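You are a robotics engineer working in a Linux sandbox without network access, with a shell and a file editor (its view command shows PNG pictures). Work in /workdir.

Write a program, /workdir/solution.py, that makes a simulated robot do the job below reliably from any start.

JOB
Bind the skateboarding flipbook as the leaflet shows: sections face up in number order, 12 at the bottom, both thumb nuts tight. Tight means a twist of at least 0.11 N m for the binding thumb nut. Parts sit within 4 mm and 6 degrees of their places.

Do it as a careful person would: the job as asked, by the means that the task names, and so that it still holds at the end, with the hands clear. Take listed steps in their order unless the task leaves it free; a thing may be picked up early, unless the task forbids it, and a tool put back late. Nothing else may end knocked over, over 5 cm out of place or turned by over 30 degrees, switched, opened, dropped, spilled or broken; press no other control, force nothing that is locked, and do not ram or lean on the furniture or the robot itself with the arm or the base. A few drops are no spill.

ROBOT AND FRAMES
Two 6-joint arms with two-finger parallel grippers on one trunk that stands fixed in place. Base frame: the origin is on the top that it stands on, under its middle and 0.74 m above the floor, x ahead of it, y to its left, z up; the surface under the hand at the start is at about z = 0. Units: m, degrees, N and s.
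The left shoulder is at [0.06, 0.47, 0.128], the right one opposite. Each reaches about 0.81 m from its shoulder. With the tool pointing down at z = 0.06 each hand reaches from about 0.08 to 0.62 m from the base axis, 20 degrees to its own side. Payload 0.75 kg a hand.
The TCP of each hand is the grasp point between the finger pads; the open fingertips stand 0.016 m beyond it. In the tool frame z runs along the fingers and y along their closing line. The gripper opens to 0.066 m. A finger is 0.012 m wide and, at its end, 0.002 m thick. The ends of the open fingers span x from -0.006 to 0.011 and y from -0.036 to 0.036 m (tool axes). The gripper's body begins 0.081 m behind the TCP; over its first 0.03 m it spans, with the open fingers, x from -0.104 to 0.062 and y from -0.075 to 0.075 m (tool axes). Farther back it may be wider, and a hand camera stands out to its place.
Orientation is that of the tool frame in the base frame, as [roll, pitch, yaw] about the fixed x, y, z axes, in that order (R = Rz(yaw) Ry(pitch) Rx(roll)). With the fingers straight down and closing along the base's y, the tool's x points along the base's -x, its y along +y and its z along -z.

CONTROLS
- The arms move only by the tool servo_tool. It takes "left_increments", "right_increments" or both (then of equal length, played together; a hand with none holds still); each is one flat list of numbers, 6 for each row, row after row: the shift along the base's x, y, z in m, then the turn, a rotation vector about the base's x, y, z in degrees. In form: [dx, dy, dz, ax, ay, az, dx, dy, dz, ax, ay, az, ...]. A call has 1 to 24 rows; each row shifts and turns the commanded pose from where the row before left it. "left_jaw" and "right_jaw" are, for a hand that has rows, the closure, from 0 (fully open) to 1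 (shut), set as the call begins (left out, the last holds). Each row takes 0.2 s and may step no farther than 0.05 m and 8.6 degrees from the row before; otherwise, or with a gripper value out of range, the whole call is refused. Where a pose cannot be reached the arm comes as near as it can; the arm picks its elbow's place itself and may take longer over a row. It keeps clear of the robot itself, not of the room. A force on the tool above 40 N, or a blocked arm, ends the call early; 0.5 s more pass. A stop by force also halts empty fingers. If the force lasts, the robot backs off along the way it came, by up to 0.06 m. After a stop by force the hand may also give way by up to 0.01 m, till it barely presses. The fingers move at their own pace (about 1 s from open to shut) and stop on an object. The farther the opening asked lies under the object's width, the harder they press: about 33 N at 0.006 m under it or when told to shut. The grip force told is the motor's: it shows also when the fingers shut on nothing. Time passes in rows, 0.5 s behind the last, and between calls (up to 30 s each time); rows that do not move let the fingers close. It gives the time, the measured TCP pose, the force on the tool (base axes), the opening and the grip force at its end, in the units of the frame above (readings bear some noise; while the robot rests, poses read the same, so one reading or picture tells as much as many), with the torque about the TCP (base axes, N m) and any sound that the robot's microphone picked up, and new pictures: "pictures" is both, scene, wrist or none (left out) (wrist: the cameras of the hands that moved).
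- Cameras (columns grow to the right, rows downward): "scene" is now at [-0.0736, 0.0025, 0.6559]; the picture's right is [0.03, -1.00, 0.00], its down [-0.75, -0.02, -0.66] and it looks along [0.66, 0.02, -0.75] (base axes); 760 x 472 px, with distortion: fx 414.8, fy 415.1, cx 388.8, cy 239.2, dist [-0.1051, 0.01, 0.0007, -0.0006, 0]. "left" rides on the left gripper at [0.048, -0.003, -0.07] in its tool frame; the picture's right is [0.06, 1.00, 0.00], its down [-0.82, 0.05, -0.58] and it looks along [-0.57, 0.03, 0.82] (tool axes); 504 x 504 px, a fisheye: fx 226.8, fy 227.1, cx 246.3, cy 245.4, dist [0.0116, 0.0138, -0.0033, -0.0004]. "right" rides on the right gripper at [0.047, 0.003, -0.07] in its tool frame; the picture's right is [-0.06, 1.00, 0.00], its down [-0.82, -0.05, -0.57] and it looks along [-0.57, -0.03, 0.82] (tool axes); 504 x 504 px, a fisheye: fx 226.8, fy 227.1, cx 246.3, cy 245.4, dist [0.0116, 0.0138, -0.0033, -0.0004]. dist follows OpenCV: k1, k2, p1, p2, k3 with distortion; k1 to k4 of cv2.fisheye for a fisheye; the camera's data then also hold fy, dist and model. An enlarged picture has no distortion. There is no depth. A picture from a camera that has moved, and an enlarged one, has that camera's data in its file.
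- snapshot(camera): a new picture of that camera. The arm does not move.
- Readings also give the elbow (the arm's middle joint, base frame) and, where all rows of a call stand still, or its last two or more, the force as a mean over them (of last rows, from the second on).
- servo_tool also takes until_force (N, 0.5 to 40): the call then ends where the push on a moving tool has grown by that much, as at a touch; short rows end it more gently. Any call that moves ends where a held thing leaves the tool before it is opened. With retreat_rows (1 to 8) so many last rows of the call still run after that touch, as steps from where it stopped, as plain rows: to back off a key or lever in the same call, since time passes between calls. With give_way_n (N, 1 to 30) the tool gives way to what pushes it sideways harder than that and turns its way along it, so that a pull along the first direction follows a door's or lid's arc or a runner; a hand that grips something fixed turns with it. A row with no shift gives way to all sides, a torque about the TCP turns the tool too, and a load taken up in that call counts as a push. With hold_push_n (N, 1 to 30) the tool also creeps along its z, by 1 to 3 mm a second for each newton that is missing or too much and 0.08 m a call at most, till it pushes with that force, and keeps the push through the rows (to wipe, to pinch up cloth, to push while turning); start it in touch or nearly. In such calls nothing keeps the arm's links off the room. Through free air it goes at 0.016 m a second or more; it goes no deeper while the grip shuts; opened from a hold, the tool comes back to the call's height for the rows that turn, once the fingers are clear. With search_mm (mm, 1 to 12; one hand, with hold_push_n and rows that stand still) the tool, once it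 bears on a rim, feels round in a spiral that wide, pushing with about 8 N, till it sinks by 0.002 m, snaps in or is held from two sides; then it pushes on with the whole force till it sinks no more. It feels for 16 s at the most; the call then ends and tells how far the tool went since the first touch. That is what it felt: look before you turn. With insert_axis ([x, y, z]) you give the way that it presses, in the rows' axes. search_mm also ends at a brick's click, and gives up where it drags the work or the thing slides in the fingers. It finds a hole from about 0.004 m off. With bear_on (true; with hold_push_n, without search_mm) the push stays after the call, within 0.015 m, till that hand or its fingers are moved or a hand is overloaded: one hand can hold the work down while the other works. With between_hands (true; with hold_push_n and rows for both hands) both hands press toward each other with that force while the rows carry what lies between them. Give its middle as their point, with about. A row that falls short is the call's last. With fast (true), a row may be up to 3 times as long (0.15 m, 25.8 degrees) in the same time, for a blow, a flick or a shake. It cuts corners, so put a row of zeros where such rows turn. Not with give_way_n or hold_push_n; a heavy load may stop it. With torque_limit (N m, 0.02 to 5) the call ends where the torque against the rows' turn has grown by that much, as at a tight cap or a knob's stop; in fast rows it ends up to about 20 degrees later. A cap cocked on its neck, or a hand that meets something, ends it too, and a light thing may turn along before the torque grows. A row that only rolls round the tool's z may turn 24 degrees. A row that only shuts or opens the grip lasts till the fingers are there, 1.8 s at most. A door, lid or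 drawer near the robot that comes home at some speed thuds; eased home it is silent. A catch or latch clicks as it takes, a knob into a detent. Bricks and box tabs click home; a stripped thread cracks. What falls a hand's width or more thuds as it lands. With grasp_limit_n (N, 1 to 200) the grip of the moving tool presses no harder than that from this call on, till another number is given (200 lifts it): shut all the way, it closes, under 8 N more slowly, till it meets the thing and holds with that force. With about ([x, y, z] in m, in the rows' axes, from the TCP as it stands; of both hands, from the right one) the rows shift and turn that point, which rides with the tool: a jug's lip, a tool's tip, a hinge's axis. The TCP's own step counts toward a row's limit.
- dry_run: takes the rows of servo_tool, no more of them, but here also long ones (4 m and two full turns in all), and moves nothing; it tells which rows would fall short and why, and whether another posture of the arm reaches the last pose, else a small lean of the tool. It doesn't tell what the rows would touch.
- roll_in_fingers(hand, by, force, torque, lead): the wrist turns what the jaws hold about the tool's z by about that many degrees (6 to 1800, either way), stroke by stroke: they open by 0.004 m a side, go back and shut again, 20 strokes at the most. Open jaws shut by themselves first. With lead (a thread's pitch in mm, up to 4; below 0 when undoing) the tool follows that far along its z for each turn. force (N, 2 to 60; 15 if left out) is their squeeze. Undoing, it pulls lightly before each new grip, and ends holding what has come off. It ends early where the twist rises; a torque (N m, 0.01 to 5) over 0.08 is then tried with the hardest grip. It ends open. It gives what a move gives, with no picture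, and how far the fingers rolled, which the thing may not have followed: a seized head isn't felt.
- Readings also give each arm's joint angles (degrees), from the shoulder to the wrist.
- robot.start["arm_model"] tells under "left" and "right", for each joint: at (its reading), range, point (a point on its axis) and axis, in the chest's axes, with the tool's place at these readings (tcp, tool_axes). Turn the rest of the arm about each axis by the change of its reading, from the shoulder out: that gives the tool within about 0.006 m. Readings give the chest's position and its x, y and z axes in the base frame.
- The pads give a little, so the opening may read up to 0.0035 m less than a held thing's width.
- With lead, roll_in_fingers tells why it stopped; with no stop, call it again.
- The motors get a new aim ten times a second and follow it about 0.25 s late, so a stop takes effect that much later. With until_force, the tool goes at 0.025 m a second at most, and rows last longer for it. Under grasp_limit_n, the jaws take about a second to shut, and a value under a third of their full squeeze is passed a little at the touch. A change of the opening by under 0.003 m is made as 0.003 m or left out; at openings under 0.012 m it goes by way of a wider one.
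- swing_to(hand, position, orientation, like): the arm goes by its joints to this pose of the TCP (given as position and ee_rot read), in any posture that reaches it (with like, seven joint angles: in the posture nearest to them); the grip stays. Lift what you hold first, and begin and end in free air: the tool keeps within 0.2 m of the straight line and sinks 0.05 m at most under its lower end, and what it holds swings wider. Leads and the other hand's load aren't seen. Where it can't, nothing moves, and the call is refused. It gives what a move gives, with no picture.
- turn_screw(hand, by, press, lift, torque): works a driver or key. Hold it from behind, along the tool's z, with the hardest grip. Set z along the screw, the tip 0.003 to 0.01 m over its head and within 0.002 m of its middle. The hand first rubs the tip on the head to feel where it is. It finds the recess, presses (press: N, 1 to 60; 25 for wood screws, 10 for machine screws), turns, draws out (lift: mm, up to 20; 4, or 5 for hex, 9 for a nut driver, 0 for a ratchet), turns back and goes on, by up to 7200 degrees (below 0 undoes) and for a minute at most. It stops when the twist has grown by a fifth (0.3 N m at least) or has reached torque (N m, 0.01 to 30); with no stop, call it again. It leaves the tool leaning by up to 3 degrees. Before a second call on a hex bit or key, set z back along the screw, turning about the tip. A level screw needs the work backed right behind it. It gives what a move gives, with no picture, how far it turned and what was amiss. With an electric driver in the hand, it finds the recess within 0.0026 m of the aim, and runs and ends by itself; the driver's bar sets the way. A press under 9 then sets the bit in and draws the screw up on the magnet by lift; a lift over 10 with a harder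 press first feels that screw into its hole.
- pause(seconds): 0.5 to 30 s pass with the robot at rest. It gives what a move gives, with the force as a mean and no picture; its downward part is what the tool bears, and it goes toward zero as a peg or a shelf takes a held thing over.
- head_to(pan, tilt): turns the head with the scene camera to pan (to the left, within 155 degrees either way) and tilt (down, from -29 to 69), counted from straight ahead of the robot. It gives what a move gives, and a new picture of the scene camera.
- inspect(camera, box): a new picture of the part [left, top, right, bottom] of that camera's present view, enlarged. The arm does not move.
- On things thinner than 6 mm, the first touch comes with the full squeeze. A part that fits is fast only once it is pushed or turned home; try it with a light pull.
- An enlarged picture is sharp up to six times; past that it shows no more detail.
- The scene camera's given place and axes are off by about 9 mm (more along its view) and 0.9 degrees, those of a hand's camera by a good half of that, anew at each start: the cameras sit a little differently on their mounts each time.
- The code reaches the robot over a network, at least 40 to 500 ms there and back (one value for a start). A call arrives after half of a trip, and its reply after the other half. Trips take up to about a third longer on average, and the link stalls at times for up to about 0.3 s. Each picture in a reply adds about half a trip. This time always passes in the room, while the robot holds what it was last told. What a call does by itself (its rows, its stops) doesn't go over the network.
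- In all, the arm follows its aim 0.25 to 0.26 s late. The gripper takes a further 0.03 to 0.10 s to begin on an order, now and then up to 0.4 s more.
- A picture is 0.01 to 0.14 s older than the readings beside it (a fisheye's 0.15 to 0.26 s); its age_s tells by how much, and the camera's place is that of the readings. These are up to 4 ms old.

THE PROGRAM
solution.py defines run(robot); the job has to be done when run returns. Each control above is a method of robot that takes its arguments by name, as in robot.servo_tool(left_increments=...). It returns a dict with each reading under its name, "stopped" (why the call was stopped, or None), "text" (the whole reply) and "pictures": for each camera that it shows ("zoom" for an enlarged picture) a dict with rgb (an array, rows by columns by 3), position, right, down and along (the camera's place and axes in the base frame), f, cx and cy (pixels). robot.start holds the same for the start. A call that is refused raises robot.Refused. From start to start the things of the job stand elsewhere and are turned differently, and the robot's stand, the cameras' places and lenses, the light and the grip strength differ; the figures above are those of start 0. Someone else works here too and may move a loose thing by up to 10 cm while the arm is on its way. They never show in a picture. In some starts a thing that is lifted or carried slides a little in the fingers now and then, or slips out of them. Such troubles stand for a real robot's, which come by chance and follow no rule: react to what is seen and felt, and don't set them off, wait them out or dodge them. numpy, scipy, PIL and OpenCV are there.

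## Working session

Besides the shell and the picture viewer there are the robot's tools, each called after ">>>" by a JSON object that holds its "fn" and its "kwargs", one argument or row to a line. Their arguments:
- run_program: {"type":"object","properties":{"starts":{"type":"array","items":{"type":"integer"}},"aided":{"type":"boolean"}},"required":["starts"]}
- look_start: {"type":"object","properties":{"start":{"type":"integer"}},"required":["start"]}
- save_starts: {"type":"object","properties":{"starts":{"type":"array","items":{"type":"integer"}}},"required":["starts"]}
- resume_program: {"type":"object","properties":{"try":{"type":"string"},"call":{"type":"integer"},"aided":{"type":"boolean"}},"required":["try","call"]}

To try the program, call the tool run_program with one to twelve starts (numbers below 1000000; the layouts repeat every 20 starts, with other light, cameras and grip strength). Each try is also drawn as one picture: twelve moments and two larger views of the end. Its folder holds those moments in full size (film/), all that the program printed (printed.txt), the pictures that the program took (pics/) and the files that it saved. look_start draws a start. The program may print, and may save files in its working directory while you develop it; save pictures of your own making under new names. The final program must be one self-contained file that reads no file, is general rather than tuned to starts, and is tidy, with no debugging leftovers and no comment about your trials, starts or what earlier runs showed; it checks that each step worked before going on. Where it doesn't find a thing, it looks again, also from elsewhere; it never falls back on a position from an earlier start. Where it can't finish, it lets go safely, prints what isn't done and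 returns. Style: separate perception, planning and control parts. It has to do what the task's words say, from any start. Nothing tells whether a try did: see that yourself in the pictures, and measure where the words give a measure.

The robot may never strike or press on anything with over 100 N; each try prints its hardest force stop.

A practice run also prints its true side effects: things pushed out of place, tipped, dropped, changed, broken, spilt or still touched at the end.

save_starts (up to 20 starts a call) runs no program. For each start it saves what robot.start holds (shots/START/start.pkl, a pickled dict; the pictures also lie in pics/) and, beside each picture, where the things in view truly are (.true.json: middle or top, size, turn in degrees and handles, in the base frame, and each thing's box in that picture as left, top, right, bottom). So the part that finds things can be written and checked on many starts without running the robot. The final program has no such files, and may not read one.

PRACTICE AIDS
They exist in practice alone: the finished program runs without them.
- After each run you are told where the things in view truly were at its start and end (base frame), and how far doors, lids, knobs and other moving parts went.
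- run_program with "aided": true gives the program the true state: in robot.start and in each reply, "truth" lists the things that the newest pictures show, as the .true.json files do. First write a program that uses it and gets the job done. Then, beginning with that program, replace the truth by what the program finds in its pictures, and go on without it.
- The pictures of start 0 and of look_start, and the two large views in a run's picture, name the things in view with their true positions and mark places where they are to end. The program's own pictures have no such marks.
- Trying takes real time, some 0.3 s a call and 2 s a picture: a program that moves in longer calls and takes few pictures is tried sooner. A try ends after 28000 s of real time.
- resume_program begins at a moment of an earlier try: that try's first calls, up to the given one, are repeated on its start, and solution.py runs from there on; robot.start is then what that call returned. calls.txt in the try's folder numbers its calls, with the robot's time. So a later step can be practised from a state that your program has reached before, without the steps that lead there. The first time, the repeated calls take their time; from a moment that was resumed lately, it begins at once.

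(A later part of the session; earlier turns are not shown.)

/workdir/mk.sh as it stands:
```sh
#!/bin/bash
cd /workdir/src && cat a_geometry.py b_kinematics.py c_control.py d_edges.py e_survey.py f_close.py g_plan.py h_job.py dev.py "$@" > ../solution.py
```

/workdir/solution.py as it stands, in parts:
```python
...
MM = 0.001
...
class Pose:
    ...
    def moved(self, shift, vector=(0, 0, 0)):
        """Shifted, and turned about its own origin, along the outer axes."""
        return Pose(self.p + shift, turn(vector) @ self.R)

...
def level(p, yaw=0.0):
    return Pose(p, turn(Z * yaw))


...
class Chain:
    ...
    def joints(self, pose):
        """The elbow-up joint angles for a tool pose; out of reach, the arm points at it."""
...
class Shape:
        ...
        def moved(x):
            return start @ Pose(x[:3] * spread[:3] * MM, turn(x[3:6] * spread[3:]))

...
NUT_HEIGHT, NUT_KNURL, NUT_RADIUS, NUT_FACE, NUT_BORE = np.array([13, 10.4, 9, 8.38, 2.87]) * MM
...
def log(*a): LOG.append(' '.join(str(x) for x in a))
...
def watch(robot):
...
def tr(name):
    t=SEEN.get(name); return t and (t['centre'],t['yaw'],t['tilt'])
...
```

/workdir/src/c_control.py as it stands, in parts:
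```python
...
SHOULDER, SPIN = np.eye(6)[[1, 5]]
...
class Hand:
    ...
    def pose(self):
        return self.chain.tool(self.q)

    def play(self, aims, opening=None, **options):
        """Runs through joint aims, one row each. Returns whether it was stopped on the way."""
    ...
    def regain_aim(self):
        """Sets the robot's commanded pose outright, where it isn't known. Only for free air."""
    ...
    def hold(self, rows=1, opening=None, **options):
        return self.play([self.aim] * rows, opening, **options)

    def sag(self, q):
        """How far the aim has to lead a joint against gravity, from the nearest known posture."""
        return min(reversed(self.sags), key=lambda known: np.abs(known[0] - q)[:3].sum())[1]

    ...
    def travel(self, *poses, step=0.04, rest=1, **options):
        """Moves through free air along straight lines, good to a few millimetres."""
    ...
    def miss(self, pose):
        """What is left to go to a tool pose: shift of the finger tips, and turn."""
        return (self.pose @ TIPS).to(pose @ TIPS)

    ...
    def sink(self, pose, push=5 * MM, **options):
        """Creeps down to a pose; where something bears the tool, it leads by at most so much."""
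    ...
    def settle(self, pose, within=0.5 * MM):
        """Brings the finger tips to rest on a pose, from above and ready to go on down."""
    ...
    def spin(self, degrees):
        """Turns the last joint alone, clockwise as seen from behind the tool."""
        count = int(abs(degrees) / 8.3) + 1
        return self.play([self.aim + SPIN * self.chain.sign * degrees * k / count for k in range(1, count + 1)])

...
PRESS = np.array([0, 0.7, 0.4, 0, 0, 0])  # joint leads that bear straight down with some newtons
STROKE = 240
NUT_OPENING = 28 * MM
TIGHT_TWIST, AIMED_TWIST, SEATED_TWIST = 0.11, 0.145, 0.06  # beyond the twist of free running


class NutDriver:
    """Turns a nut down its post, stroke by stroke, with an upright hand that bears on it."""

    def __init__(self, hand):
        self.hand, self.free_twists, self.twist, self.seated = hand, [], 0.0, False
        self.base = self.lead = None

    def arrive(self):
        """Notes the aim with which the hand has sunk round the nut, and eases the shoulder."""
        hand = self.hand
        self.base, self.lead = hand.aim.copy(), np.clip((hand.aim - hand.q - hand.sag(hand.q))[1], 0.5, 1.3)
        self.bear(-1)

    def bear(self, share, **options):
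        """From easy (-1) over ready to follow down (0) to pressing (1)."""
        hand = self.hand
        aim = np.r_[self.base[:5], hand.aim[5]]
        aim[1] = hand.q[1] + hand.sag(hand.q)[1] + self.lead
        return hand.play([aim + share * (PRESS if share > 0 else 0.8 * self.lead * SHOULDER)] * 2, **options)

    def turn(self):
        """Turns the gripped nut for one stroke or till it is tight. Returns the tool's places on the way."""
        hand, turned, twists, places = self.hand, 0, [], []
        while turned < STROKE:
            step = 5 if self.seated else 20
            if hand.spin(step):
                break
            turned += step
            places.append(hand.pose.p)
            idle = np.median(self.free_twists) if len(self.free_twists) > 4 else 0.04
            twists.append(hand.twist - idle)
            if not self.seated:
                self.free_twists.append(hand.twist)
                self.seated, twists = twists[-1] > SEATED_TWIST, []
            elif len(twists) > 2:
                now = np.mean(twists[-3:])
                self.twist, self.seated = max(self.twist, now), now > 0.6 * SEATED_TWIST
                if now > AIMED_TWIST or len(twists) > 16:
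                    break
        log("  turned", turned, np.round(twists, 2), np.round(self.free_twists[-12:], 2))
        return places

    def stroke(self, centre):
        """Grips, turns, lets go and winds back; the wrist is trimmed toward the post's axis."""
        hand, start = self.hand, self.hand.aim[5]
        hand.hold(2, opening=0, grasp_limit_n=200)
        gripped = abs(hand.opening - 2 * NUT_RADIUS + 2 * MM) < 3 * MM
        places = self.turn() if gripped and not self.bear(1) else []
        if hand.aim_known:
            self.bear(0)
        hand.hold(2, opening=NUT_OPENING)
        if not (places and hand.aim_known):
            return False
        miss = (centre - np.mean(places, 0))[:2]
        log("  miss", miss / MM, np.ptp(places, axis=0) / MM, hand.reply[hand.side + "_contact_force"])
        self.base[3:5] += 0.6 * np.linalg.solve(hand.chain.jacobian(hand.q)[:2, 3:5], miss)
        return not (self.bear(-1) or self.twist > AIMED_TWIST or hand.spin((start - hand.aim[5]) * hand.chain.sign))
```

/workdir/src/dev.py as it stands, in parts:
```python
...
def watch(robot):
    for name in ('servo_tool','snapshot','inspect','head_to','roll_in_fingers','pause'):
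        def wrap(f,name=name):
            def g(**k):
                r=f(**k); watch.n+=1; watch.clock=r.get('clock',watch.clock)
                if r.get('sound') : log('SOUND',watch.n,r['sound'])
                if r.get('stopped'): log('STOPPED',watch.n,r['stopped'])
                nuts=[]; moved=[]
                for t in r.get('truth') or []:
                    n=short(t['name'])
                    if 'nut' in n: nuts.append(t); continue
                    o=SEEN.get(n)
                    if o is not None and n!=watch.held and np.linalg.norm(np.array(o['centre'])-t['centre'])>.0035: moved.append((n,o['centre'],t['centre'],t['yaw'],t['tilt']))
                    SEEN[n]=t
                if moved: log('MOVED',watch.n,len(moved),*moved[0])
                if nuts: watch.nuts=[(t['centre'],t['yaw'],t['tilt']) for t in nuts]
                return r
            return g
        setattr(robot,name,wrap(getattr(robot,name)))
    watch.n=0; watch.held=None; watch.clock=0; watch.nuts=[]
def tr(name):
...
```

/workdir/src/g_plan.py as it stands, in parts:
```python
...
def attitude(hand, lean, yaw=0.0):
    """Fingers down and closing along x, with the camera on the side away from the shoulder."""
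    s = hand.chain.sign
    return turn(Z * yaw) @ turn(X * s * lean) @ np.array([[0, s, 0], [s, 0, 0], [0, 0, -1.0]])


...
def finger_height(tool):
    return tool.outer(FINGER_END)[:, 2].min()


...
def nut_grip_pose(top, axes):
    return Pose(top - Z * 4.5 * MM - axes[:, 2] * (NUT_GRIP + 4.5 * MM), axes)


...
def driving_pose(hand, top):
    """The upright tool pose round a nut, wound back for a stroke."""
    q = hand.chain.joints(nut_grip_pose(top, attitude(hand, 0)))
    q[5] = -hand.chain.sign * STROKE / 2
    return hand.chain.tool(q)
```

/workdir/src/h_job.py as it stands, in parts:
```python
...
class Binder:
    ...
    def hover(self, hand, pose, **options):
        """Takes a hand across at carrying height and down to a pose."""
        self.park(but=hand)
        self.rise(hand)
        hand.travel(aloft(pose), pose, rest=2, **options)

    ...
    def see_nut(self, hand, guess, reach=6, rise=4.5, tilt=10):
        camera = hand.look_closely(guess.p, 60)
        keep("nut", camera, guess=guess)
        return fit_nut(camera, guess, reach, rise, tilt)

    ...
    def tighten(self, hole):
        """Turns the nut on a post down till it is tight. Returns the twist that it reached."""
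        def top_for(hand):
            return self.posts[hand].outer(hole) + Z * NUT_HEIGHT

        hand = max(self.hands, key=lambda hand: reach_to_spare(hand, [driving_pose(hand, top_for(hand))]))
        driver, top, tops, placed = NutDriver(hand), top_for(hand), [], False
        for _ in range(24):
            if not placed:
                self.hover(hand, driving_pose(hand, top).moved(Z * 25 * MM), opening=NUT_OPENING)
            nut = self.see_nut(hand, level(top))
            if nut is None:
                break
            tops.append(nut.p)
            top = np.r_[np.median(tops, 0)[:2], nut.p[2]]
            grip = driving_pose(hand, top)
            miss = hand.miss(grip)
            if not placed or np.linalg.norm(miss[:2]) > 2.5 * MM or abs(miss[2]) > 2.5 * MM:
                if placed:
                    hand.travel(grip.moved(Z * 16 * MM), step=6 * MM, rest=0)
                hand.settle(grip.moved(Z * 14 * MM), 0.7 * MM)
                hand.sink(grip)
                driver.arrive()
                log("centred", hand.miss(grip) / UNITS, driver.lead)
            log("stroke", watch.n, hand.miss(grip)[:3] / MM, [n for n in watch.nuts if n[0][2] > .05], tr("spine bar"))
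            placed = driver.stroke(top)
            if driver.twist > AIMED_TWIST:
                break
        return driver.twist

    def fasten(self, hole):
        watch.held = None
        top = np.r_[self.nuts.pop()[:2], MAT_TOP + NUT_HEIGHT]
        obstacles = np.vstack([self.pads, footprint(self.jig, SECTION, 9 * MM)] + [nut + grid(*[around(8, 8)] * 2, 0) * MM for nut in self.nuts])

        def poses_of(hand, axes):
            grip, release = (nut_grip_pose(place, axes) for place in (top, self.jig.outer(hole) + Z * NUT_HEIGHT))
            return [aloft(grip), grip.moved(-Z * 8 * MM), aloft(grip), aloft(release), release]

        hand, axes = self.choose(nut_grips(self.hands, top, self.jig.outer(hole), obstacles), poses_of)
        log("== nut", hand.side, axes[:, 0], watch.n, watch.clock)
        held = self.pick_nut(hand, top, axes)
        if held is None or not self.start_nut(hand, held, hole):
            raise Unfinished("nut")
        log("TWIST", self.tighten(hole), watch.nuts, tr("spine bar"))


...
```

```bash
cd /workdir; python - <<'E'
import re
p='src/c_control.py'; s=open(p).read()
a=s.index('class NutDriver:')
s=s[:a]+'''class NutDriver:
    """Turns a nut down its post, stroke by stroke, with an upright hand that bears on it."""

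    def __init__(self, hand):
        self.hand, self.free_twists, self.twist, self.seated = hand, [], 0.0, False
        self.base = self.lead = None

    def bear(self, share):
        """From easy (-1) over ready to follow down (0) to pressing (1)."""
        hand = self.hand
        aim = np.r_[self.base[:5], hand.aim[5]]
        aim[1] = hand.q[1] + hand.sag(hand.q)[1] + self.lead
        return hand.play([aim + share * (PRESS if share > 0 else 0.8 * self.lead * SHOULDER)] * 2)

    def turn(self):
        """Turns the gripped nut for one stroke or till it is tight."""
        hand, turned, twists, zs = self.hand, 0, [], []
        while turned < STROKE:
            step = 5 if self.seated else 24
            if hand.spin(step):
                break
            turned += step
            zs.append(finger_height(hand.pose) / MM)
            idle = np.median(self.free_twists) if len(self.free_twists) > 4 else 0.04
            twists.append(hand.twist - idle)
            if not self.seated:
                self.free_twists.append(hand.twist)
                self.seated, twists = twists[-1] > SEATED_TWIST, []
            elif len(twists) > 2:
                now = np.mean(twists[-3:])
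                self.twist, self.seated = max(self.twist, now), now > 0.6 * SEATED_TWIST
                if now > AIMED_TWIST or len(twists) > 16:
                    break
        log("  turned", turned, np.round(twists, 2), np.round(self.free_twists[-10:], 2), "z", np.round(zs[:1] + zs[-1:], 1), hand.reply[hand.side + "_contact_force"])

    def stroke(self):
        """Grips the nut that the hand has sunk round, turns it and lets go."""
        hand = self.hand
        self.base, self.lead = hand.aim.copy(), np.clip((hand.aim - hand.q - hand.sag(hand.q))[1], 0.5, 1.3)
        self.bear(-1)
        hand.hold(2, opening=0, grasp_limit_n=200)
        log("  gripped", hand.opening, round(finger_height(hand.pose) / MM, 1), self.lead)
        if abs(hand.opening - 2 * NUT_RADIUS + 2 * MM) < 3 * MM and not self.bear(1):
            self.turn()
        if hand.aim_known:
            self.bear(0)
        hand.hold(2, opening=NUT_OPENING)


'''
s=s.replace("0.11, 0.145, 0.06","0.11, 0.15, 0.06")
open(p,'w').write(s)
p='src/h_job.py'; s=open(p).read()
a=s.index('        driver, top, tops, placed ='); b=s.index('    def fasten')
s=s[:a]+'''        driver, top, tops = NutDriver(hand), top_for(hand), []
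        self.hover(hand, driving_pose(hand, top).moved(Z * 25 * MM), opening=NUT_OPENING)
        for _ in range(20):
            nut = self.see_nut(hand, level(top))
            if nut is None:
                break
            tops.append(nut.p)
            top = np.r_[np.median(tops[-3:], 0)[:2], nut.p[2]]
            grip = driving_pose(hand, top)
            hand.settle(grip.moved(Z * 12 * MM), 0.7 * MM)
            hand.sink(grip)
            log("stroke", watch.n, hand.miss(grip)[:3] / MM, [n for n in watch.nuts if n[0][2] > .05], tr("spine bar"))
            driver.stroke()
            hand.travel(hand.pose.moved(Z * 20 * MM), step=7 * MM)
            hand.regain_aim()
            if driver.twist > AIMED_TWIST:
                break
            hand.travel(grip.moved(Z * 20 * MM), step=0.046)
        return driver.twist

'''+s[b:]
open(p,'w').write(s)
p='src/g_plan.py'; s=open(p).read()
s=s.replace('''    q = hand.chain.joints(nut_grip_pose(top, attitude(hand, 0)))''','''    q = hand.chain.joints(nut_grip_pose(top + Z * 1.5 * MM, attitude(hand, 0)))''')
open(p,'w').write(s)
E
./mk.sh; python -c "import ast;ast.parse(open('solution.py').read())"
```

```text
(no output)
```

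```bash
cd /workdir; df -h . | tail -1; du -sh runs; python - <<'E'
p='src/dev.py'; s=open(p).read()
s=s.replace("""                if r.get('sound') : log('SOUND',watch.n,r['sound'])
""","""                for l in r.get('text','').split('\\n'):
                    if any(w in l.lower() for w in ('sound','heard','thud','crack','click','microph')): log('SOUND',watch.n,l)
                for key in set(r)-KEYS: KEYS.add(key); watch.n>1 and log('KEY',watch.n,key,str(r[key])[:80])
""").replace("SEEN={}","SEEN={}; KEYS=set()")
s=s.replace("""                if nuts: watch.nuts=""","""                for t in nuts:
                    c=np.array(t['centre'])
                    if c[2]<.03 and all(np.linalg.norm(c-k)>.004 for k in watch.spots): watch.spots.append(c); log('NUTAT',watch.n,t['centre'],t['tilt'])
                if nuts: watch.nuts=""").replace("watch.n=0;","watch.n=0; watch.spots=[];")
s=s.replace("('servo_tool','snapshot','inspect','head_to','roll_in_fingers','pause')","('servo_tool','snapshot','inspect','head_to','pause','swing_to','dry_run')")
open(p,'w').write(s)
E
./mk.sh; rm -f runs/0{03,04,05,06,07,08,09,10,12}*/keep.pkl; du -sh runs
```

```text
/dev/vda        252G  3.0G   79G   4% /
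1.5G	runs
1.4G	runs
```

>>> {"fn": "run_program", "kwargs": {
  "starts": [42,43,46,47,49,50,51,52,53,56,57,59],
  "aided": true
}}

```text
start 42: the program ran to its end; ended at 1493 s after 1092 calls; force stops 0; side effects: none; picture: runs/026_start42/film.png
truly, at the start (base frame, m): card section one middle [0.385, -0.17, 0.018], turned -90.0 degrees; card section two middle [0.275, 0.17, 0.018], turned -90.0 degrees; card section three middle [0.495, -0.305, 0.018], turned -90.0 degrees; card section four middle [0.385, 0.305, 0.018], turned -90.0 degrees; card section five middle [0.495, 0.305, 0.018], turned -90.0 degrees; card section six middle [0.275, -0.305, 0.018], turned -90.0 degrees; card section seven middle [0.275, 0.305, 0.018], turned -90.0 degrees; card section eight middle [0.495, -0.17, 0.018], turned -90.0 degrees; card section nine middle [0.385, 0.17, 0.018], turned -90.0 degrees; card section ten middle [0.495, 0.17, 0.018], turned -90.0 degrees; card section eleven middle [0.275, -0.17, 0.018], turned -90.0 degrees; card section twelve middle [0.385, -0.305, 0.018], turned -90.0 degrees; front cover middle [0.495, 0.0, 0.018], turned -90.0 degrees; spine bar middle [0.41, 0.055, 0.019], turned -90.0 degrees; binding thumb nut middle [0.378, 0.017, 0.016], turned 121.0 degrees; binding thumb nut middle [0.372, -0.022, 0.016], turned 47.0 degrees
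truly, at the end (base frame, m): card section one middle [0.309, 0.001, 0.054], turned -90.0 degrees; card section two middle [0.309, 0.001, 0.052], turned -90.0 degrees; card section three middle [0.309, 0.001, 0.049], turned -90.0 degrees; card section five middle [0.31, 0.001, 0.044], turned -89.0 degrees; card section six middle [0.309, 0.001, 0.042], turned -90.0 degrees; card section eight middle [0.309, 0.001, 0.036], turned -90.0 degrees; card section ten middle [0.309, 0.001, 0.031], turned -91.0 degrees; card section eleven middle [0.31, 0.001, 0.029], turned -90.0 degrees; card section twelve middle [0.309, 0.001, 0.026], turned -90.0 degrees; front cover middle [0.309, 0.001, 0.057], turned -90.0 degrees; spine bar middle [0.309, 0.043, 0.06], turned -90.0 degrees; binding thumb nut middle [0.328, 0.043, 0.068], turned 157.0 degrees; binding thumb nut middle [0.291, 0.043, 0.068], turned 78.0 degrees; yellow t-shirt middle [0.419, -0.533, 0.034], its own corners (two of the hem, then the upper outer ends) [[0.488, -0.533, 0.002], [0.431, -0.533, 0.001], [0.391, -0.439, 0.001], [0.478, -0.615, 0.005]], the middle of its top edge [0.328, -0.528, 0.002], 21% lying open; back cover middle [0.309, 0.001, 0.044], turned -90.0 degrees; flipbook project board middle [0.385, 0.001, 0.015], turned -90.0 degrees

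start 43: the program ran to its end; ended at 1452 s after 1051 calls; force stops 0; side effects: none; picture: runs/026_start43/film.png
truly, at the start (base frame, m): card section one middle [0.385, -0.22, 0.018], turned -90.0 degrees; card section two middle [0.275, 0.12, 0.018], turned -90.0 degrees; card section three middle [0.495, -0.355, 0.018], turned -90.0 degrees; card section four middle [0.385, 0.255, 0.018], turned -90.0 degrees; card section five middle [0.495, 0.255, 0.018], turned -90.0 degrees; card section six middle [0.275, -0.355, 0.018], turned -90.0 degrees; card section seven middle [0.275, 0.255, 0.018], turned -90.0 degrees; card section eight middle [0.495, -0.22, 0.018], turned -90.0 degrees; card section nine middle [0.385, 0.12, 0.018], turned -90.0 degrees; card section ten middle [0.495, 0.12, 0.018], turned -90.0 degrees; card section eleven middle [0.275, -0.22, 0.018], turned -90.0 degrees; card section twelve middle [0.385, -0.355, 0.018], turned -90.0 degrees; front cover middle [0.495, -0.05, 0.018], turned -90.0 degrees; spine bar middle [0.41, 0.005, 0.019], turned -90.0 degrees; binding thumb nut middle [0.41, -0.055, 0.016], turned -90.0 degrees; binding thumb nut middle [0.366, -0.075, 0.016], turned -30.0 degrees
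truly, at the end (base frame, m): card section one middle [0.309, -0.05, 0.054], turned -91.0 degrees; card section two middle [0.309, -0.05, 0.052], turned -91.0 degrees; card section three middle [0.311, -0.05, 0.049], turned -89.0 degrees; card section four middle [0.31, -0.05, 0.047], turned -90.0 degrees; card section five middle [0.31, -0.05, 0.044], turned -90.0 degrees; card section six middle [0.309, -0.05, 0.042], turned -91.0 degrees; card section seven middle [0.309, -0.05, 0.039], turned -91.0 degrees; card section eight middle [0.309, -0.05, 0.036], turned -91.0 degrees; card section nine middle [0.309, -0.05, 0.034], turned -91.0 degrees; card section ten middle [0.308, -0.05, 0.031], turned -91.0 degrees; card section eleven middle [0.31, -0.05, 0.029], turned -91.0 degrees; card section twelve middle [0.309, -0.05, 0.026], turned -91.0 degrees; front cover middle [0.309, -0.05, 0.057], turned -91.0 degrees; spine bar middle [0.31, -0.008, 0.06], turned -90.0 degrees; binding thumb nut middle [0.329, -0.008, 0.068], turned -72.0 degrees; binding thumb nut middle [0.292, -0.008, 0.068], turned 9.0 degrees

start 46: the program ran to its end; ended at 1556 s after 1072 calls; force stops 0; side effects: none; picture: runs/026_start46/film.png
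truly, at the start (base frame, m): card section one middle [0.385, -0.22, 0.018], turned -90.0 degrees; card section two middle [0.275, 0.12, 0.018], turned -90.0 degrees; card section three middle [0.495, -0.355, 0.018], turned -90.0 degrees; card section four middle [0.385, 0.255, 0.018], turned -90.0 degrees; card section five middle [0.495, 0.255, 0.018], turned -90.0 degrees; card section six middle [0.275, -0.355, 0.018], turned -90.0 degrees; card section seven middle [0.275, 0.255, 0.018], turned -90.0 degrees; card section eight middle [0.495, -0.22, 0.018], turned -90.0 degrees; card section nine middle [0.385, 0.12, 0.018], turned -90.0 degrees; card section ten middle [0.495, 0.12, 0.018], turned -90.0 degrees; card section eleven middle [0.275, -0.22, 0.018], turned -90.0 degrees; card section twelve middle [0.385, -0.355, 0.018], turned -90.0 degrees; front cover middle [0.495, -0.05, 0.018], turned -90.0 degrees; spine bar middle [0.41, 0.005, 0.019], turned -90.0 degrees; binding thumb nut middle [0.375, -0.028, 0.016], turned 16.0 degrees; binding thumb nut middle [0.333, -0.172, 0.016], turned -165.0 degrees
truly, at the end (base frame, m): card section one middle [0.31, -0.051, 0.054], turned -90.0 degrees; card section two middle [0.309, -0.051, 0.052], turned -90.0 degrees; card section three middle [0.309, -0.051, 0.049], turned -91.0 degrees; card section four middle [0.31, -0.051, 0.047], turned -90.0 degrees; card section five middle [0.309, -0.051, 0.044], turned -90.0 degrees; card section six middle [0.309, -0.051, 0.042], turned -91.0 degrees; card section seven middle [0.309, -0.051, 0.039], turned -90.0 degrees; card section eight middle [0.309, -0.051, 0.036], turned -91.0 degrees; card section nine middle [0.31, -0.051, 0.034], turned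 -90.0 degrees; card section ten middle [0.309, -0.051, 0.031], turned -90.0 degrees; card section eleven middle [0.31, -0.051, 0.029], turned -90.0 degrees; card section twelve middle [0.309, -0.051, 0.026], turned -90.0 degrees; front cover middle [0.309, -0.051, 0.057], turned -90.0 degrees; spine bar middle [0.309, -0.009, 0.06], turned -89.0 degrees; binding thumb nut middle [0.328, -0.009, 0.068], turned 56.0 degrees; binding thumb nut middle [0.291, -0.009, 0.068], turned -141.0 degrees

start 47: the program ran to its end; ended at 1908 s after 1057 calls; force stops 0; side effects: none; picture: runs/026_start47/film.png
truly, at the start (base frame, m): card section one middle [0.285, -0.17, 0.018], turned -90.0 degrees; card section two middle [0.175, 0.17, 0.018], turned -90.0 degrees; card section three middle [0.395, -0.305, 0.018], turned -90.0 degrees; card section four middle [0.285, 0.305, 0.018], turned -90.0 degrees; card section five middle [0.395, 0.305, 0.018], turned -90.0 degrees; card section six middle [0.175, -0.305, 0.018], turned -90.0 degrees; card section seven middle [0.175, 0.305, 0.018], turned -90.0 degrees; card section eight middle [0.395, -0.17, 0.018], turned -90.0 degrees; card section nine middle [0.285, 0.17, 0.018], turned -90.0 degrees; card section ten middle [0.395, 0.17, 0.018], turned -90.0 degrees; card section eleven middle [0.175, -0.17, 0.018], turned -90.0 degrees; card section twelve middle [0.285, -0.305, 0.018], turned -90.0 degrees; front cover middle [0.395, 0.0, 0.018], turned -90.0 degrees; spine bar middle [0.31, 0.055, 0.019], turned -90.0 degrees; binding thumb nut middle [0.294, 0.019, 0.016], turned 139.0 degrees; binding thumb nut middle [0.332, -0.047, 0.016], turned 137.0 degrees
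truly, at the end (base frame, m): card section one middle [0.209, 0.001, 0.054], turned -90.0 degrees; card section two middle [0.209, 0.001, 0.052], turned -90.0 degrees; card section three middle [0.209, 0.001, 0.049], turned -90.0 degrees; card section four middle [0.209, 0.001, 0.047], turned -90.0 degrees; card section six middle [0.209, 0.001, 0.042], turned -90.0 degrees; card section eight middle [0.21, 0.001, 0.036], turned -89.0 degrees; card section ten middle [0.21, 0.001, 0.031], turned -89.0 degrees; card section eleven middle [0.209, 0.001, 0.029], turned -90.0 degrees; card section twelve middle [0.209, 0.001, 0.026], turned -90.0 degrees; front cover middle [0.209, 0.001, 0.057], turned -89.0 degrees; spine bar middle [0.209, 0.043, 0.06], turned -90.0 degrees; binding thumb nut middle [0.191, 0.043, 0.068], turned 155.0 degrees; binding thumb nut middle [0.228, 0.043, 0.068], turned 180.0 degrees; yellow t-shirt middle [0.319, -0.533, 0.034], its own corners (two of the hem, then the upper outer ends) [[0.388, -0.533, 0.002], [0.331, -0.533, 0.001], [0.291, -0.439, 0.001], [0.378, -0.615, 0.005]], the middle of its top edge [0.228, -0.528, 0.002], 21% lying open; flipbook leaflet middle [0.58, -0.093, 0.133], turned -91.0 degrees; back cover middle [0.209, 0.001, 0.044], turned -90.0 degrees

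start 49: the program ran to its end; ended at 2000 s after 1173 calls; force stops 0; side effects: none; picture: runs/026_start49/film.png
truly, at the start (base frame, m): card section one middle [0.385, -0.22, 0.018], turned -90.0 degrees; card section two middle [0.275, 0.12, 0.018], turned -90.0 degrees; card section three middle [0.495, -0.355, 0.018], turned -90.0 degrees; card section four middle [0.385, 0.255, 0.018], turned -90.0 degrees; card section five middle [0.495, 0.255, 0.018], turned -90.0 degrees; card section six middle [0.275, -0.355, 0.018], turned -90.0 degrees; card section seven middle [0.275, 0.255, 0.018], turned -90.0 degrees; card section eight middle [0.495, -0.22, 0.018], turned -90.0 degrees; card section nine middle [0.385, 0.12, 0.018], turned -90.0 degrees; card section ten middle [0.495, 0.12, 0.018], turned -90.0 degrees; card section eleven middle [0.275, -0.22, 0.018], turned -90.0 degrees; card section twelve middle [0.385, -0.355, 0.018], turned -90.0 degrees; front cover middle [0.495, -0.05, 0.018], turned -90.0 degrees; spine bar middle [0.41, 0.005, 0.019], turned -90.0 degrees; binding thumb nut middle [0.386, -0.033, 0.016], turned -79.0 degrees; binding thumb nut middle [0.439, -0.156, 0.016], turned -127.0 degrees
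truly, at the end (base frame, m): card section one middle [0.309, -0.05, 0.054], turned -90.0 degrees; card section two middle [0.309, -0.05, 0.052], turned -90.0 degrees; card section three middle [0.309, -0.05, 0.049], turned -90.0 degrees; card section four middle [0.309, -0.05, 0.047], turned -90.0 degrees; card section five middle [0.309, -0.05, 0.044], turned -90.0 degrees; card section six middle [0.309, -0.05, 0.042], turned -90.0 degrees; card section seven middle [0.309, -0.05, 0.039], turned -90.0 degrees; card section eight middle [0.309, -0.05, 0.036], turned -90.0 degrees; card section nine middle [0.309, -0.05, 0.034], turned -90.0 degrees; card section ten middle [0.309, -0.05, 0.031], turned -90.0 degrees; card section eleven middle [0.309, -0.05, 0.029], turned -90.0 degrees; card section twelve middle [0.309, -0.05, 0.026], turned -90.0 degrees; front cover middle [0.309, -0.05, 0.057], turned -90.0 degrees; spine bar middle [0.309, -0.008, 0.06], turned -90.0 degrees; binding thumb nut middle [0.29, -0.008, 0.068], turned -50.0 degrees; binding thumb nut middle [0.327, -0.008, 0.068], turned -99.0 degrees

start 50: the program ran to its end; ended at 653 s after 467 calls; force stops 0; side effects: none; picture: runs/026_start50/film.png
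truly, at the start (base frame, m): card section one middle [0.385, -0.22, 0.018], turned -90.0 degrees; card section two middle [0.275, 0.12, 0.018], turned -90.0 degrees; card section three middle [0.495, -0.355, 0.018], turned -90.0 degrees; card section four middle [0.385, 0.255, 0.018], turned -90.0 degrees; card section five middle [0.495, 0.255, 0.018], turned -90.0 degrees; card section six middle [0.275, -0.355, 0.018], turned -90.0 degrees; card section seven middle [0.275, 0.255, 0.018], turned -90.0 degrees; card section eight middle [0.495, -0.22, 0.018], turned -90.0 degrees; card section nine middle [0.385, 0.12, 0.018], turned -90.0 degrees; card section ten middle [0.495, 0.12, 0.018], turned -90.0 degrees; card section eleven middle [0.275, -0.22, 0.018], turned -90.0 degrees; card section twelve middle [0.385, -0.355, 0.018], turned -90.0 degrees; front cover middle [0.495, -0.05, 0.018], turned -90.0 degrees; spine bar middle [0.41, 0.005, 0.019], turned -90.0 degrees; binding thumb nut middle [0.379, -0.062, 0.016], turned 142.0 degrees; binding thumb nut middle [0.438, -0.201, 0.016], turned 171.0 degrees
truly, at the end (base frame, m): card section one middle [0.31, -0.049, 0.054], turned -90.0 degrees; card section two middle [0.31, -0.049, 0.051], turned -90.0 degrees; card section three middle [0.31, -0.049, 0.049], turned -90.0 degrees; card section four middle [0.31, -0.049, 0.046], turned -89.0 degrees; card section five middle [0.31, -0.049, 0.044], turned -89.0 degrees; card section six middle [0.311, -0.049, 0.041], turned -90.0 degrees; card section seven middle [0.31, -0.049, 0.039], turned -90.0 degrees; card section eight middle [0.311, -0.049, 0.036], turned -89.0 degrees; card section nine middle [0.31, -0.049, 0.034], turned -89.0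 degrees; card section ten middle [0.31, -0.049, 0.031], turned -89.0 degrees; card section eleven middle [0.31, -0.049, 0.029], turned -90.0 degrees; card section twelve middle [0.31, -0.049, 0.026], turned -90.0 degrees; front cover middle [0.495, -0.05, 0.018], turned -90.0 degrees; spine bar middle [0.41, 0.005, 0.019], turned -90.0 degrees; binding thumb nut middle [0.379, -0.062, 0.016], turned 142.0 degrees; binding thumb nut middle [0.438, -0.201, 0.016], turned 171.0 degrees
Not done: front cover

start 51: the program ran to its end; ended at 1546 s after 985 calls; force stops 0; side effects: none; picture: runs/026_start51/film.png
truly, at the start (base frame, m): card section one middle [0.385, -0.22, 0.018], turned -90.0 degrees; card section two middle [0.275, 0.12, 0.018], turned -90.0 degrees; card section three middle [0.495, -0.355, 0.018], turned -90.0 degrees; card section four middle [0.385, 0.255, 0.018], turned -90.0 degrees; card section five middle [0.495, 0.255, 0.018], turned -90.0 degrees; card section six middle [0.275, -0.355, 0.018], turned -90.0 degrees; card section seven middle [0.275, 0.255, 0.018], turned -90.0 degrees; card section eight middle [0.495, -0.22, 0.018], turned -90.0 degrees; card section nine middle [0.385, 0.12, 0.018], turned -90.0 degrees; card section ten middle [0.495, 0.12, 0.018], turned -90.0 degrees; card section eleven middle [0.275, -0.22, 0.018], turned -90.0 degrees; card section twelve middle [0.385, -0.355, 0.018], turned -90.0 degrees; front cover middle [0.495, -0.05, 0.018], turned -90.0 degrees; spine bar middle [0.41, 0.005, 0.019], turned -90.0 degrees; binding thumb nut middle [0.441, -0.068, 0.016], turned 37.0 degrees; binding thumb nut middle [0.368, -0.09, 0.016], turned -162.0 degrees
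truly, at the end (base frame, m): card section one middle [0.31, -0.05, 0.055], turned -90.0 degrees; card section two middle [0.31, -0.05, 0.052], turned -90.0 degrees; card section three middle [0.31, -0.05, 0.049], turned -90.0 degrees; card section four middle [0.31, -0.05, 0.047], turned -90.0 degrees; card section five middle [0.31, -0.05, 0.044], turned -90.0 degrees; card section six middle [0.31, -0.05, 0.042], turned -90.0 degrees; card section seven middle [0.31, -0.049, 0.039], turned -90.0 degrees; card section eight middle [0.31, -0.049, 0.037], turned -90.0 degrees; card section nine middle [0.31, -0.049, 0.034], turned -90.0 degrees; card section ten middle [0.31, -0.05, 0.031], turned -91.0 degrees; card section eleven middle [0.31, -0.05, 0.029], turned -90.0 degrees; card section twelve middle [0.311, -0.05, 0.026], turned -90.0 degrees; front cover middle [0.31, -0.05, 0.057], turned -90.0 degrees; spine bar middle [0.31, -0.008, 0.06], turned -90.0 degrees; binding thumb nut middle [0.329, -0.008, 0.07], turned -41.0 degrees; binding thumb nut middle [0.292, -0.007, 0.068], turned -32.0 degrees

start 52: the program ran to its end; ended at 163 s after 102 calls; force stops 0; side effects: none; picture: runs/026_start52/film.png
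truly, at the start (base frame, m): card section one middle [0.335, -0.22, 0.018], turned -90.0 degrees; card section two middle [0.225, 0.12, 0.018], turned -90.0 degrees; card section three middle [0.445, -0.355, 0.018], turned -90.0 degrees; card section four middle [0.335, 0.255, 0.018], turned -90.0 degrees; card section five middle [0.445, 0.255, 0.018], turned -90.0 degrees; card section six middle [0.225, -0.355, 0.018], turned -90.0 degrees; card section seven middle [0.225, 0.255, 0.018], turned -90.0 degrees; card section eight middle [0.445, -0.22, 0.018], turned -90.0 degrees; card section nine middle [0.335, 0.12, 0.018], turned -90.0 degrees; card section ten middle [0.445, 0.12, 0.018], turned -90.0 degrees; card section eleven middle [0.225, -0.22, 0.018], turned -90.0 degrees; card section twelve middle [0.335, -0.355, 0.018], turned -90.0 degrees; front cover middle [0.445, -0.05, 0.018], turned -90.0 degrees; spine bar middle [0.36, 0.005, 0.019], turned -90.0 degrees; binding thumb nut middle [0.317, -0.079, 0.016], turned 170.0 degrees; binding thumb nut middle [0.287, -0.13, 0.016], turned 113.0 degrees
truly, at the end (base frame, m): card section one middle [0.335, -0.22, 0.018], turned -90.0 degrees; card section two middle [0.225, 0.12, 0.018], turned -90.0 degrees; card section three middle [0.445, -0.355, 0.018], turned -90.0 degrees; card section four middle [0.335, 0.255, 0.018], turned -90.0 degrees; card section five middle [0.445, 0.255, 0.018], turned -90.0 degrees; card section six middle [0.225, -0.355, 0.018], turned -90.0 degrees; card section seven middle [0.225, 0.255, 0.018], turned -90.0 degrees; card section eight middle [0.445, -0.22, 0.018], turned -90.0 degrees; card section nine middle [0.335, 0.12, 0.018], turned -90.0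 degrees; card section ten middle [0.445, 0.12, 0.018], turned -90.0 degrees; card section eleven middle [0.226, -0.212, 0.018], turned -95.0 degrees; card section twelve middle [0.26, -0.05, 0.026], turned -91.0 degrees; front cover middle [0.445, -0.05, 0.018], turned -90.0 degrees; spine bar middle [0.36, 0.005, 0.019], turned -90.0 degrees; binding thumb nut middle [0.317, -0.079, 0.016], turned 170.0 degrees; binding thumb nut middle [0.287, -0.13, 0.016], turned 113.0 degrees
Not done: section 11

start 53: the program ran to its end; ended at 310 s after 219 calls; force stops 0; side effects: flip section is still touched; picture: runs/026_start53/film.png
truly, at the start (base frame, m): card section one middle [0.385, -0.22, 0.018], turned -90.0 degrees; card section two middle [0.275, 0.12, 0.018], turned -90.0 degrees; card section three middle [0.495, -0.355, 0.018], turned -90.0 degrees; card section four middle [0.385, 0.255, 0.018], turned -90.0 degrees; card section five middle [0.495, 0.255, 0.018], turned -90.0 degrees; card section six middle [0.275, -0.355, 0.018], turned -90.0 degrees; card section seven middle [0.275, 0.255, 0.018], turned -90.0 degrees; card section eight middle [0.495, -0.22, 0.018], turned -90.0 degrees; card section nine middle [0.385, 0.12, 0.018], turned -90.0 degrees; card section ten middle [0.495, 0.12, 0.018], turned -90.0 degrees; card section eleven middle [0.275, -0.22, 0.018], turned -90.0 degrees; card section twelve middle [0.385, -0.355, 0.018], turned -90.0 degrees; front cover middle [0.495, -0.05, 0.018], turned -90.0 degrees; spine bar middle [0.41, 0.005, 0.019], turned -90.0 degrees; binding thumb nut middle [0.395, -0.053, 0.016], turned -66.0 degrees; binding thumb nut middle [0.355, -0.143, 0.016], turned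 -13.0 degrees
truly, at the end (base frame, m): card section one middle [0.385, -0.22, 0.018], turned -90.0 degrees; card section two middle [0.275, 0.12, 0.018], turned -90.0 degrees; card section three middle [0.495, -0.355, 0.018], turned -90.0 degrees; card section four middle [0.385, 0.255, 0.018], turned -90.0 degrees; card section five middle [0.495, 0.255, 0.018], turned -90.0 degrees; card section six middle [0.275, -0.355, 0.018], turned -90.0 degrees; card section seven middle [0.275, 0.255, 0.018], turned -90.0 degrees; card section eight middle [0.308, -0.037, 0.093], turned -92.0 degrees; card section nine middle [0.31, -0.049, 0.034], turned -90.0 degrees; card section ten middle [0.31, -0.049, 0.031], turned -90.0 degrees; card section eleven middle [0.31, -0.05, 0.029], turned -90.0 degrees; card section twelve middle [0.31, -0.05, 0.026], turned -91.0 degrees; front cover middle [0.495, -0.05, 0.018], turned -90.0 degrees; spine bar middle [0.41, 0.005, 0.019], turned -90.0 degrees; binding thumb nut middle [0.395, -0.053, 0.016], turned -66.0 degrees; binding thumb nut middle [0.355, -0.143, 0.016], turned -13.0 degrees
Not done: section 8

start 56: the program ran to its end; ended at 364 s after 255 calls; force stops 0; side effects: none; picture: runs/026_start56/film.png
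truly, at the start (base frame, m): card section one middle [0.335, -0.12, 0.018], turned -90.0 degrees; card section two middle [0.225, 0.22, 0.018], turned -90.0 degrees; card section three middle [0.445, -0.255, 0.018], turned -90.0 degrees; card section four middle [0.335, 0.355, 0.018], turned -90.0 degrees; card section five middle [0.445, 0.355, 0.018], turned -90.0 degrees; card section six middle [0.225, -0.255, 0.018], turned -90.0 degrees; card section seven middle [0.225, 0.355, 0.018], turned -90.0 degrees; card section eight middle [0.445, -0.12, 0.018], turned -90.0 degrees; card section nine middle [0.335, 0.22, 0.018], turned -90.0 degrees; card section ten middle [0.445, 0.22, 0.018], turned -90.0 degrees; card section eleven middle [0.225, -0.12, 0.018], turned -90.0 degrees; card section twelve middle [0.335, -0.255, 0.018], turned -90.0 degrees; front cover middle [0.445, 0.05, 0.018], turned -90.0 degrees; spine bar middle [0.36, 0.105, 0.019], turned -90.0 degrees; binding thumb nut middle [0.3, 0.128, 0.016], turned -118.0 degrees; binding thumb nut middle [0.394, 0.003, 0.016], turned -77.0 degrees
truly, at the end (base frame, m): card section one middle [0.335, -0.12, 0.018], turned -90.0 degrees; card section two middle [0.225, 0.22, 0.018], turned -90.0 degrees; card section three middle [0.445, -0.255, 0.018], turned -90.0 degrees; card section four middle [0.335, 0.355, 0.018], turned -90.0 degrees; card section five middle [0.445, 0.355, 0.018], turned -90.0 degrees; card section six middle [0.225, -0.255, 0.018], turned -90.0 degrees; card section seven middle [0.225, 0.355, 0.018], turned -90.0 degrees; card section eight middle [0.259, 0.049, 0.037], turned -90.0 degrees; card section nine middle [0.26, 0.05, 0.034], turned -89.0 degrees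; card section ten middle [0.26, 0.05, 0.031], turned -89.0 degrees; card section eleven middle [0.259, 0.05, 0.029], turned -91.0 degrees; card section twelve middle [0.259, 0.049, 0.026], turned -90.0 degrees; front cover middle [0.445, 0.05, 0.018], turned -90.0 degrees; spine bar middle [0.36, 0.105, 0.019], turned -90.0 degrees; binding thumb nut middle [0.3, 0.128, 0.016], turned -118.0 degrees; binding thumb nut middle [0.394, 0.003, 0.016], turned -77.0 degrees
Not done: section 7

start 57: the program ran to its end; ended at 1524 s after 1143 calls; force stops 0; side effects: none; picture: runs/026_start57/film.png
truly, at the start (base frame, m): card section one middle [0.385, -0.12, 0.018], turned -90.0 degrees; card section two middle [0.275, 0.22, 0.018], turned -90.0 degrees; card section three middle [0.495, -0.255, 0.018], turned -90.0 degrees; card section four middle [0.385, 0.355, 0.018], turned -90.0 degrees; card section five middle [0.495, 0.355, 0.018], turned -90.0 degrees; card section six middle [0.275, -0.255, 0.018], turned -90.0 degrees; card section seven middle [0.275, 0.355, 0.018], turned -90.0 degrees; card section eight middle [0.495, -0.12, 0.018], turned -90.0 degrees; card section nine middle [0.385, 0.22, 0.018], turned -90.0 degrees; card section ten middle [0.495, 0.22, 0.018], turned -90.0 degrees; card section eleven middle [0.275, -0.12, 0.018], turned -90.0 degrees; card section twelve middle [0.385, -0.255, 0.018], turned -90.0 degrees; front cover middle [0.495, 0.05, 0.018], turned -90.0 degrees; spine bar middle [0.41, 0.105, 0.019], turned -90.0 degrees; binding thumb nut middle [0.431, 0.064, 0.016], turned 132.0 degrees; binding thumb nut middle [0.43, 0.006, 0.016], turned 16.0 degrees
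truly, at the end (base frame, m): card section one middle [0.308, 0.051, 0.054], turned -90.0 degrees; card section two middle [0.308, 0.051, 0.052], turned -90.0 degrees; card section four middle [0.309, 0.051, 0.047], turned -89.0 degrees; card section five middle [0.309, 0.051, 0.044], turned -89.0 degrees; card section six middle [0.31, 0.051, 0.042], turned -89.0 degrees; card section seven middle [0.31, 0.051, 0.039], turned -89.0 degrees; card section eight middle [0.309, 0.051, 0.036], turned -89.0 degrees; card section ten middle [0.309, 0.051, 0.031], turned -90.0 degrees; card section eleven middle [0.309, 0.051, 0.029], turned -90.0 degrees; card section twelve middle [0.309, 0.051, 0.026], turned -89.0 degrees; front cover middle [0.308, 0.051, 0.057], turned -90.0 degrees; spine bar middle [0.308, 0.093, 0.06], turned -90.0 degrees; binding thumb nut middle [0.327, 0.093, 0.068], turned 159.0 degrees; binding thumb nut middle [0.29, 0.093, 0.068], turned 48.0 degrees; yellow t-shirt middle [0.419, -0.483, 0.034], its own corners (two of the hem, then the upper outer ends) [[0.488, -0.483, 0.002], [0.431, -0.483, 0.001], [0.391, -0.389, 0.001], [0.478, -0.565, 0.005]], the middle of its top edge [0.328, -0.478, 0.002], 21% lying open; back cover middle [0.309, 0.051, 0.044], turned -90.0 degrees

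start 59: the program ran to its end; ended at 1486 s after 1126 calls; force stops 0; side effects: none; picture: runs/026_start59/film.png
truly, at the start (base frame, m): card section one middle [0.335, -0.17, 0.018], turned -90.0 degrees; card section two middle [0.225, 0.17, 0.018], turned -90.0 degrees; card section three middle [0.445, -0.305, 0.018], turned -90.0 degrees; card section four middle [0.335, 0.305, 0.018], turned -90.0 degrees; card section five middle [0.445, 0.305, 0.018], turned -90.0 degrees; card section six middle [0.225, -0.305, 0.018], turned -90.0 degrees; card section seven middle [0.225, 0.305, 0.018], turned -90.0 degrees; card section eight middle [0.445, -0.17, 0.018], turned -90.0 degrees; card section nine middle [0.335, 0.17, 0.018], turned -90.0 degrees; card section ten middle [0.445, 0.17, 0.018], turned -90.0 degrees; card section eleven middle [0.225, -0.17, 0.018], turned -90.0 degrees; card section twelve middle [0.335, -0.305, 0.018], turned -90.0 degrees; front cover middle [0.445, 0.0, 0.018], turned -90.0 degrees; spine bar middle [0.36, 0.055, 0.019], turned -90.0 degrees; binding thumb nut middle [0.384, -0.01, 0.016], turned 104.0 degrees; binding thumb nut middle [0.344, -0.056, 0.016], turned -109.0 degrees
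truly, at the end (base frame, m): card section one middle [0.258, 0.001, 0.054], turned -90.0 degrees; card section three middle [0.259, 0.001, 0.049], turned -91.0 degrees; card section five middle [0.259, 0.001, 0.044], turned -91.0 degrees; card section six middle [0.259, 0.001, 0.042], turned -91.0 degrees; card section eight middle [0.259, 0.001, 0.036], turned -91.0 degrees; card section nine middle [0.258, 0.001, 0.034], turned -91.0 degrees; front cover middle [0.258, 0.001, 0.057], turned -90.0 degrees; spine bar middle [0.259, 0.043, 0.059], turned -89.0 degrees; binding thumb nut middle [0.278, 0.043, 0.068], turned 69.0 degrees; binding thumb nut middle [0.241, 0.043, 0.068], turned -106.0 degrees; yellow t-shirt middle [0.369, -0.533, 0.034], its own corners (two of the hem, then the upper outer ends) [[0.438, -0.533, 0.002], [0.381, -0.533, 0.001], [0.341, -0.439, 0.001], [0.428, -0.615, 0.005]], the middle of its top edge [0.278, -0.528, 0.002], 21% lying open; back cover middle [0.259, 0.001, 0.044], turned -90.0 degrees; flipbook project board middle [0.335, 0.001, 0.015], turned -90.0 degrees
```

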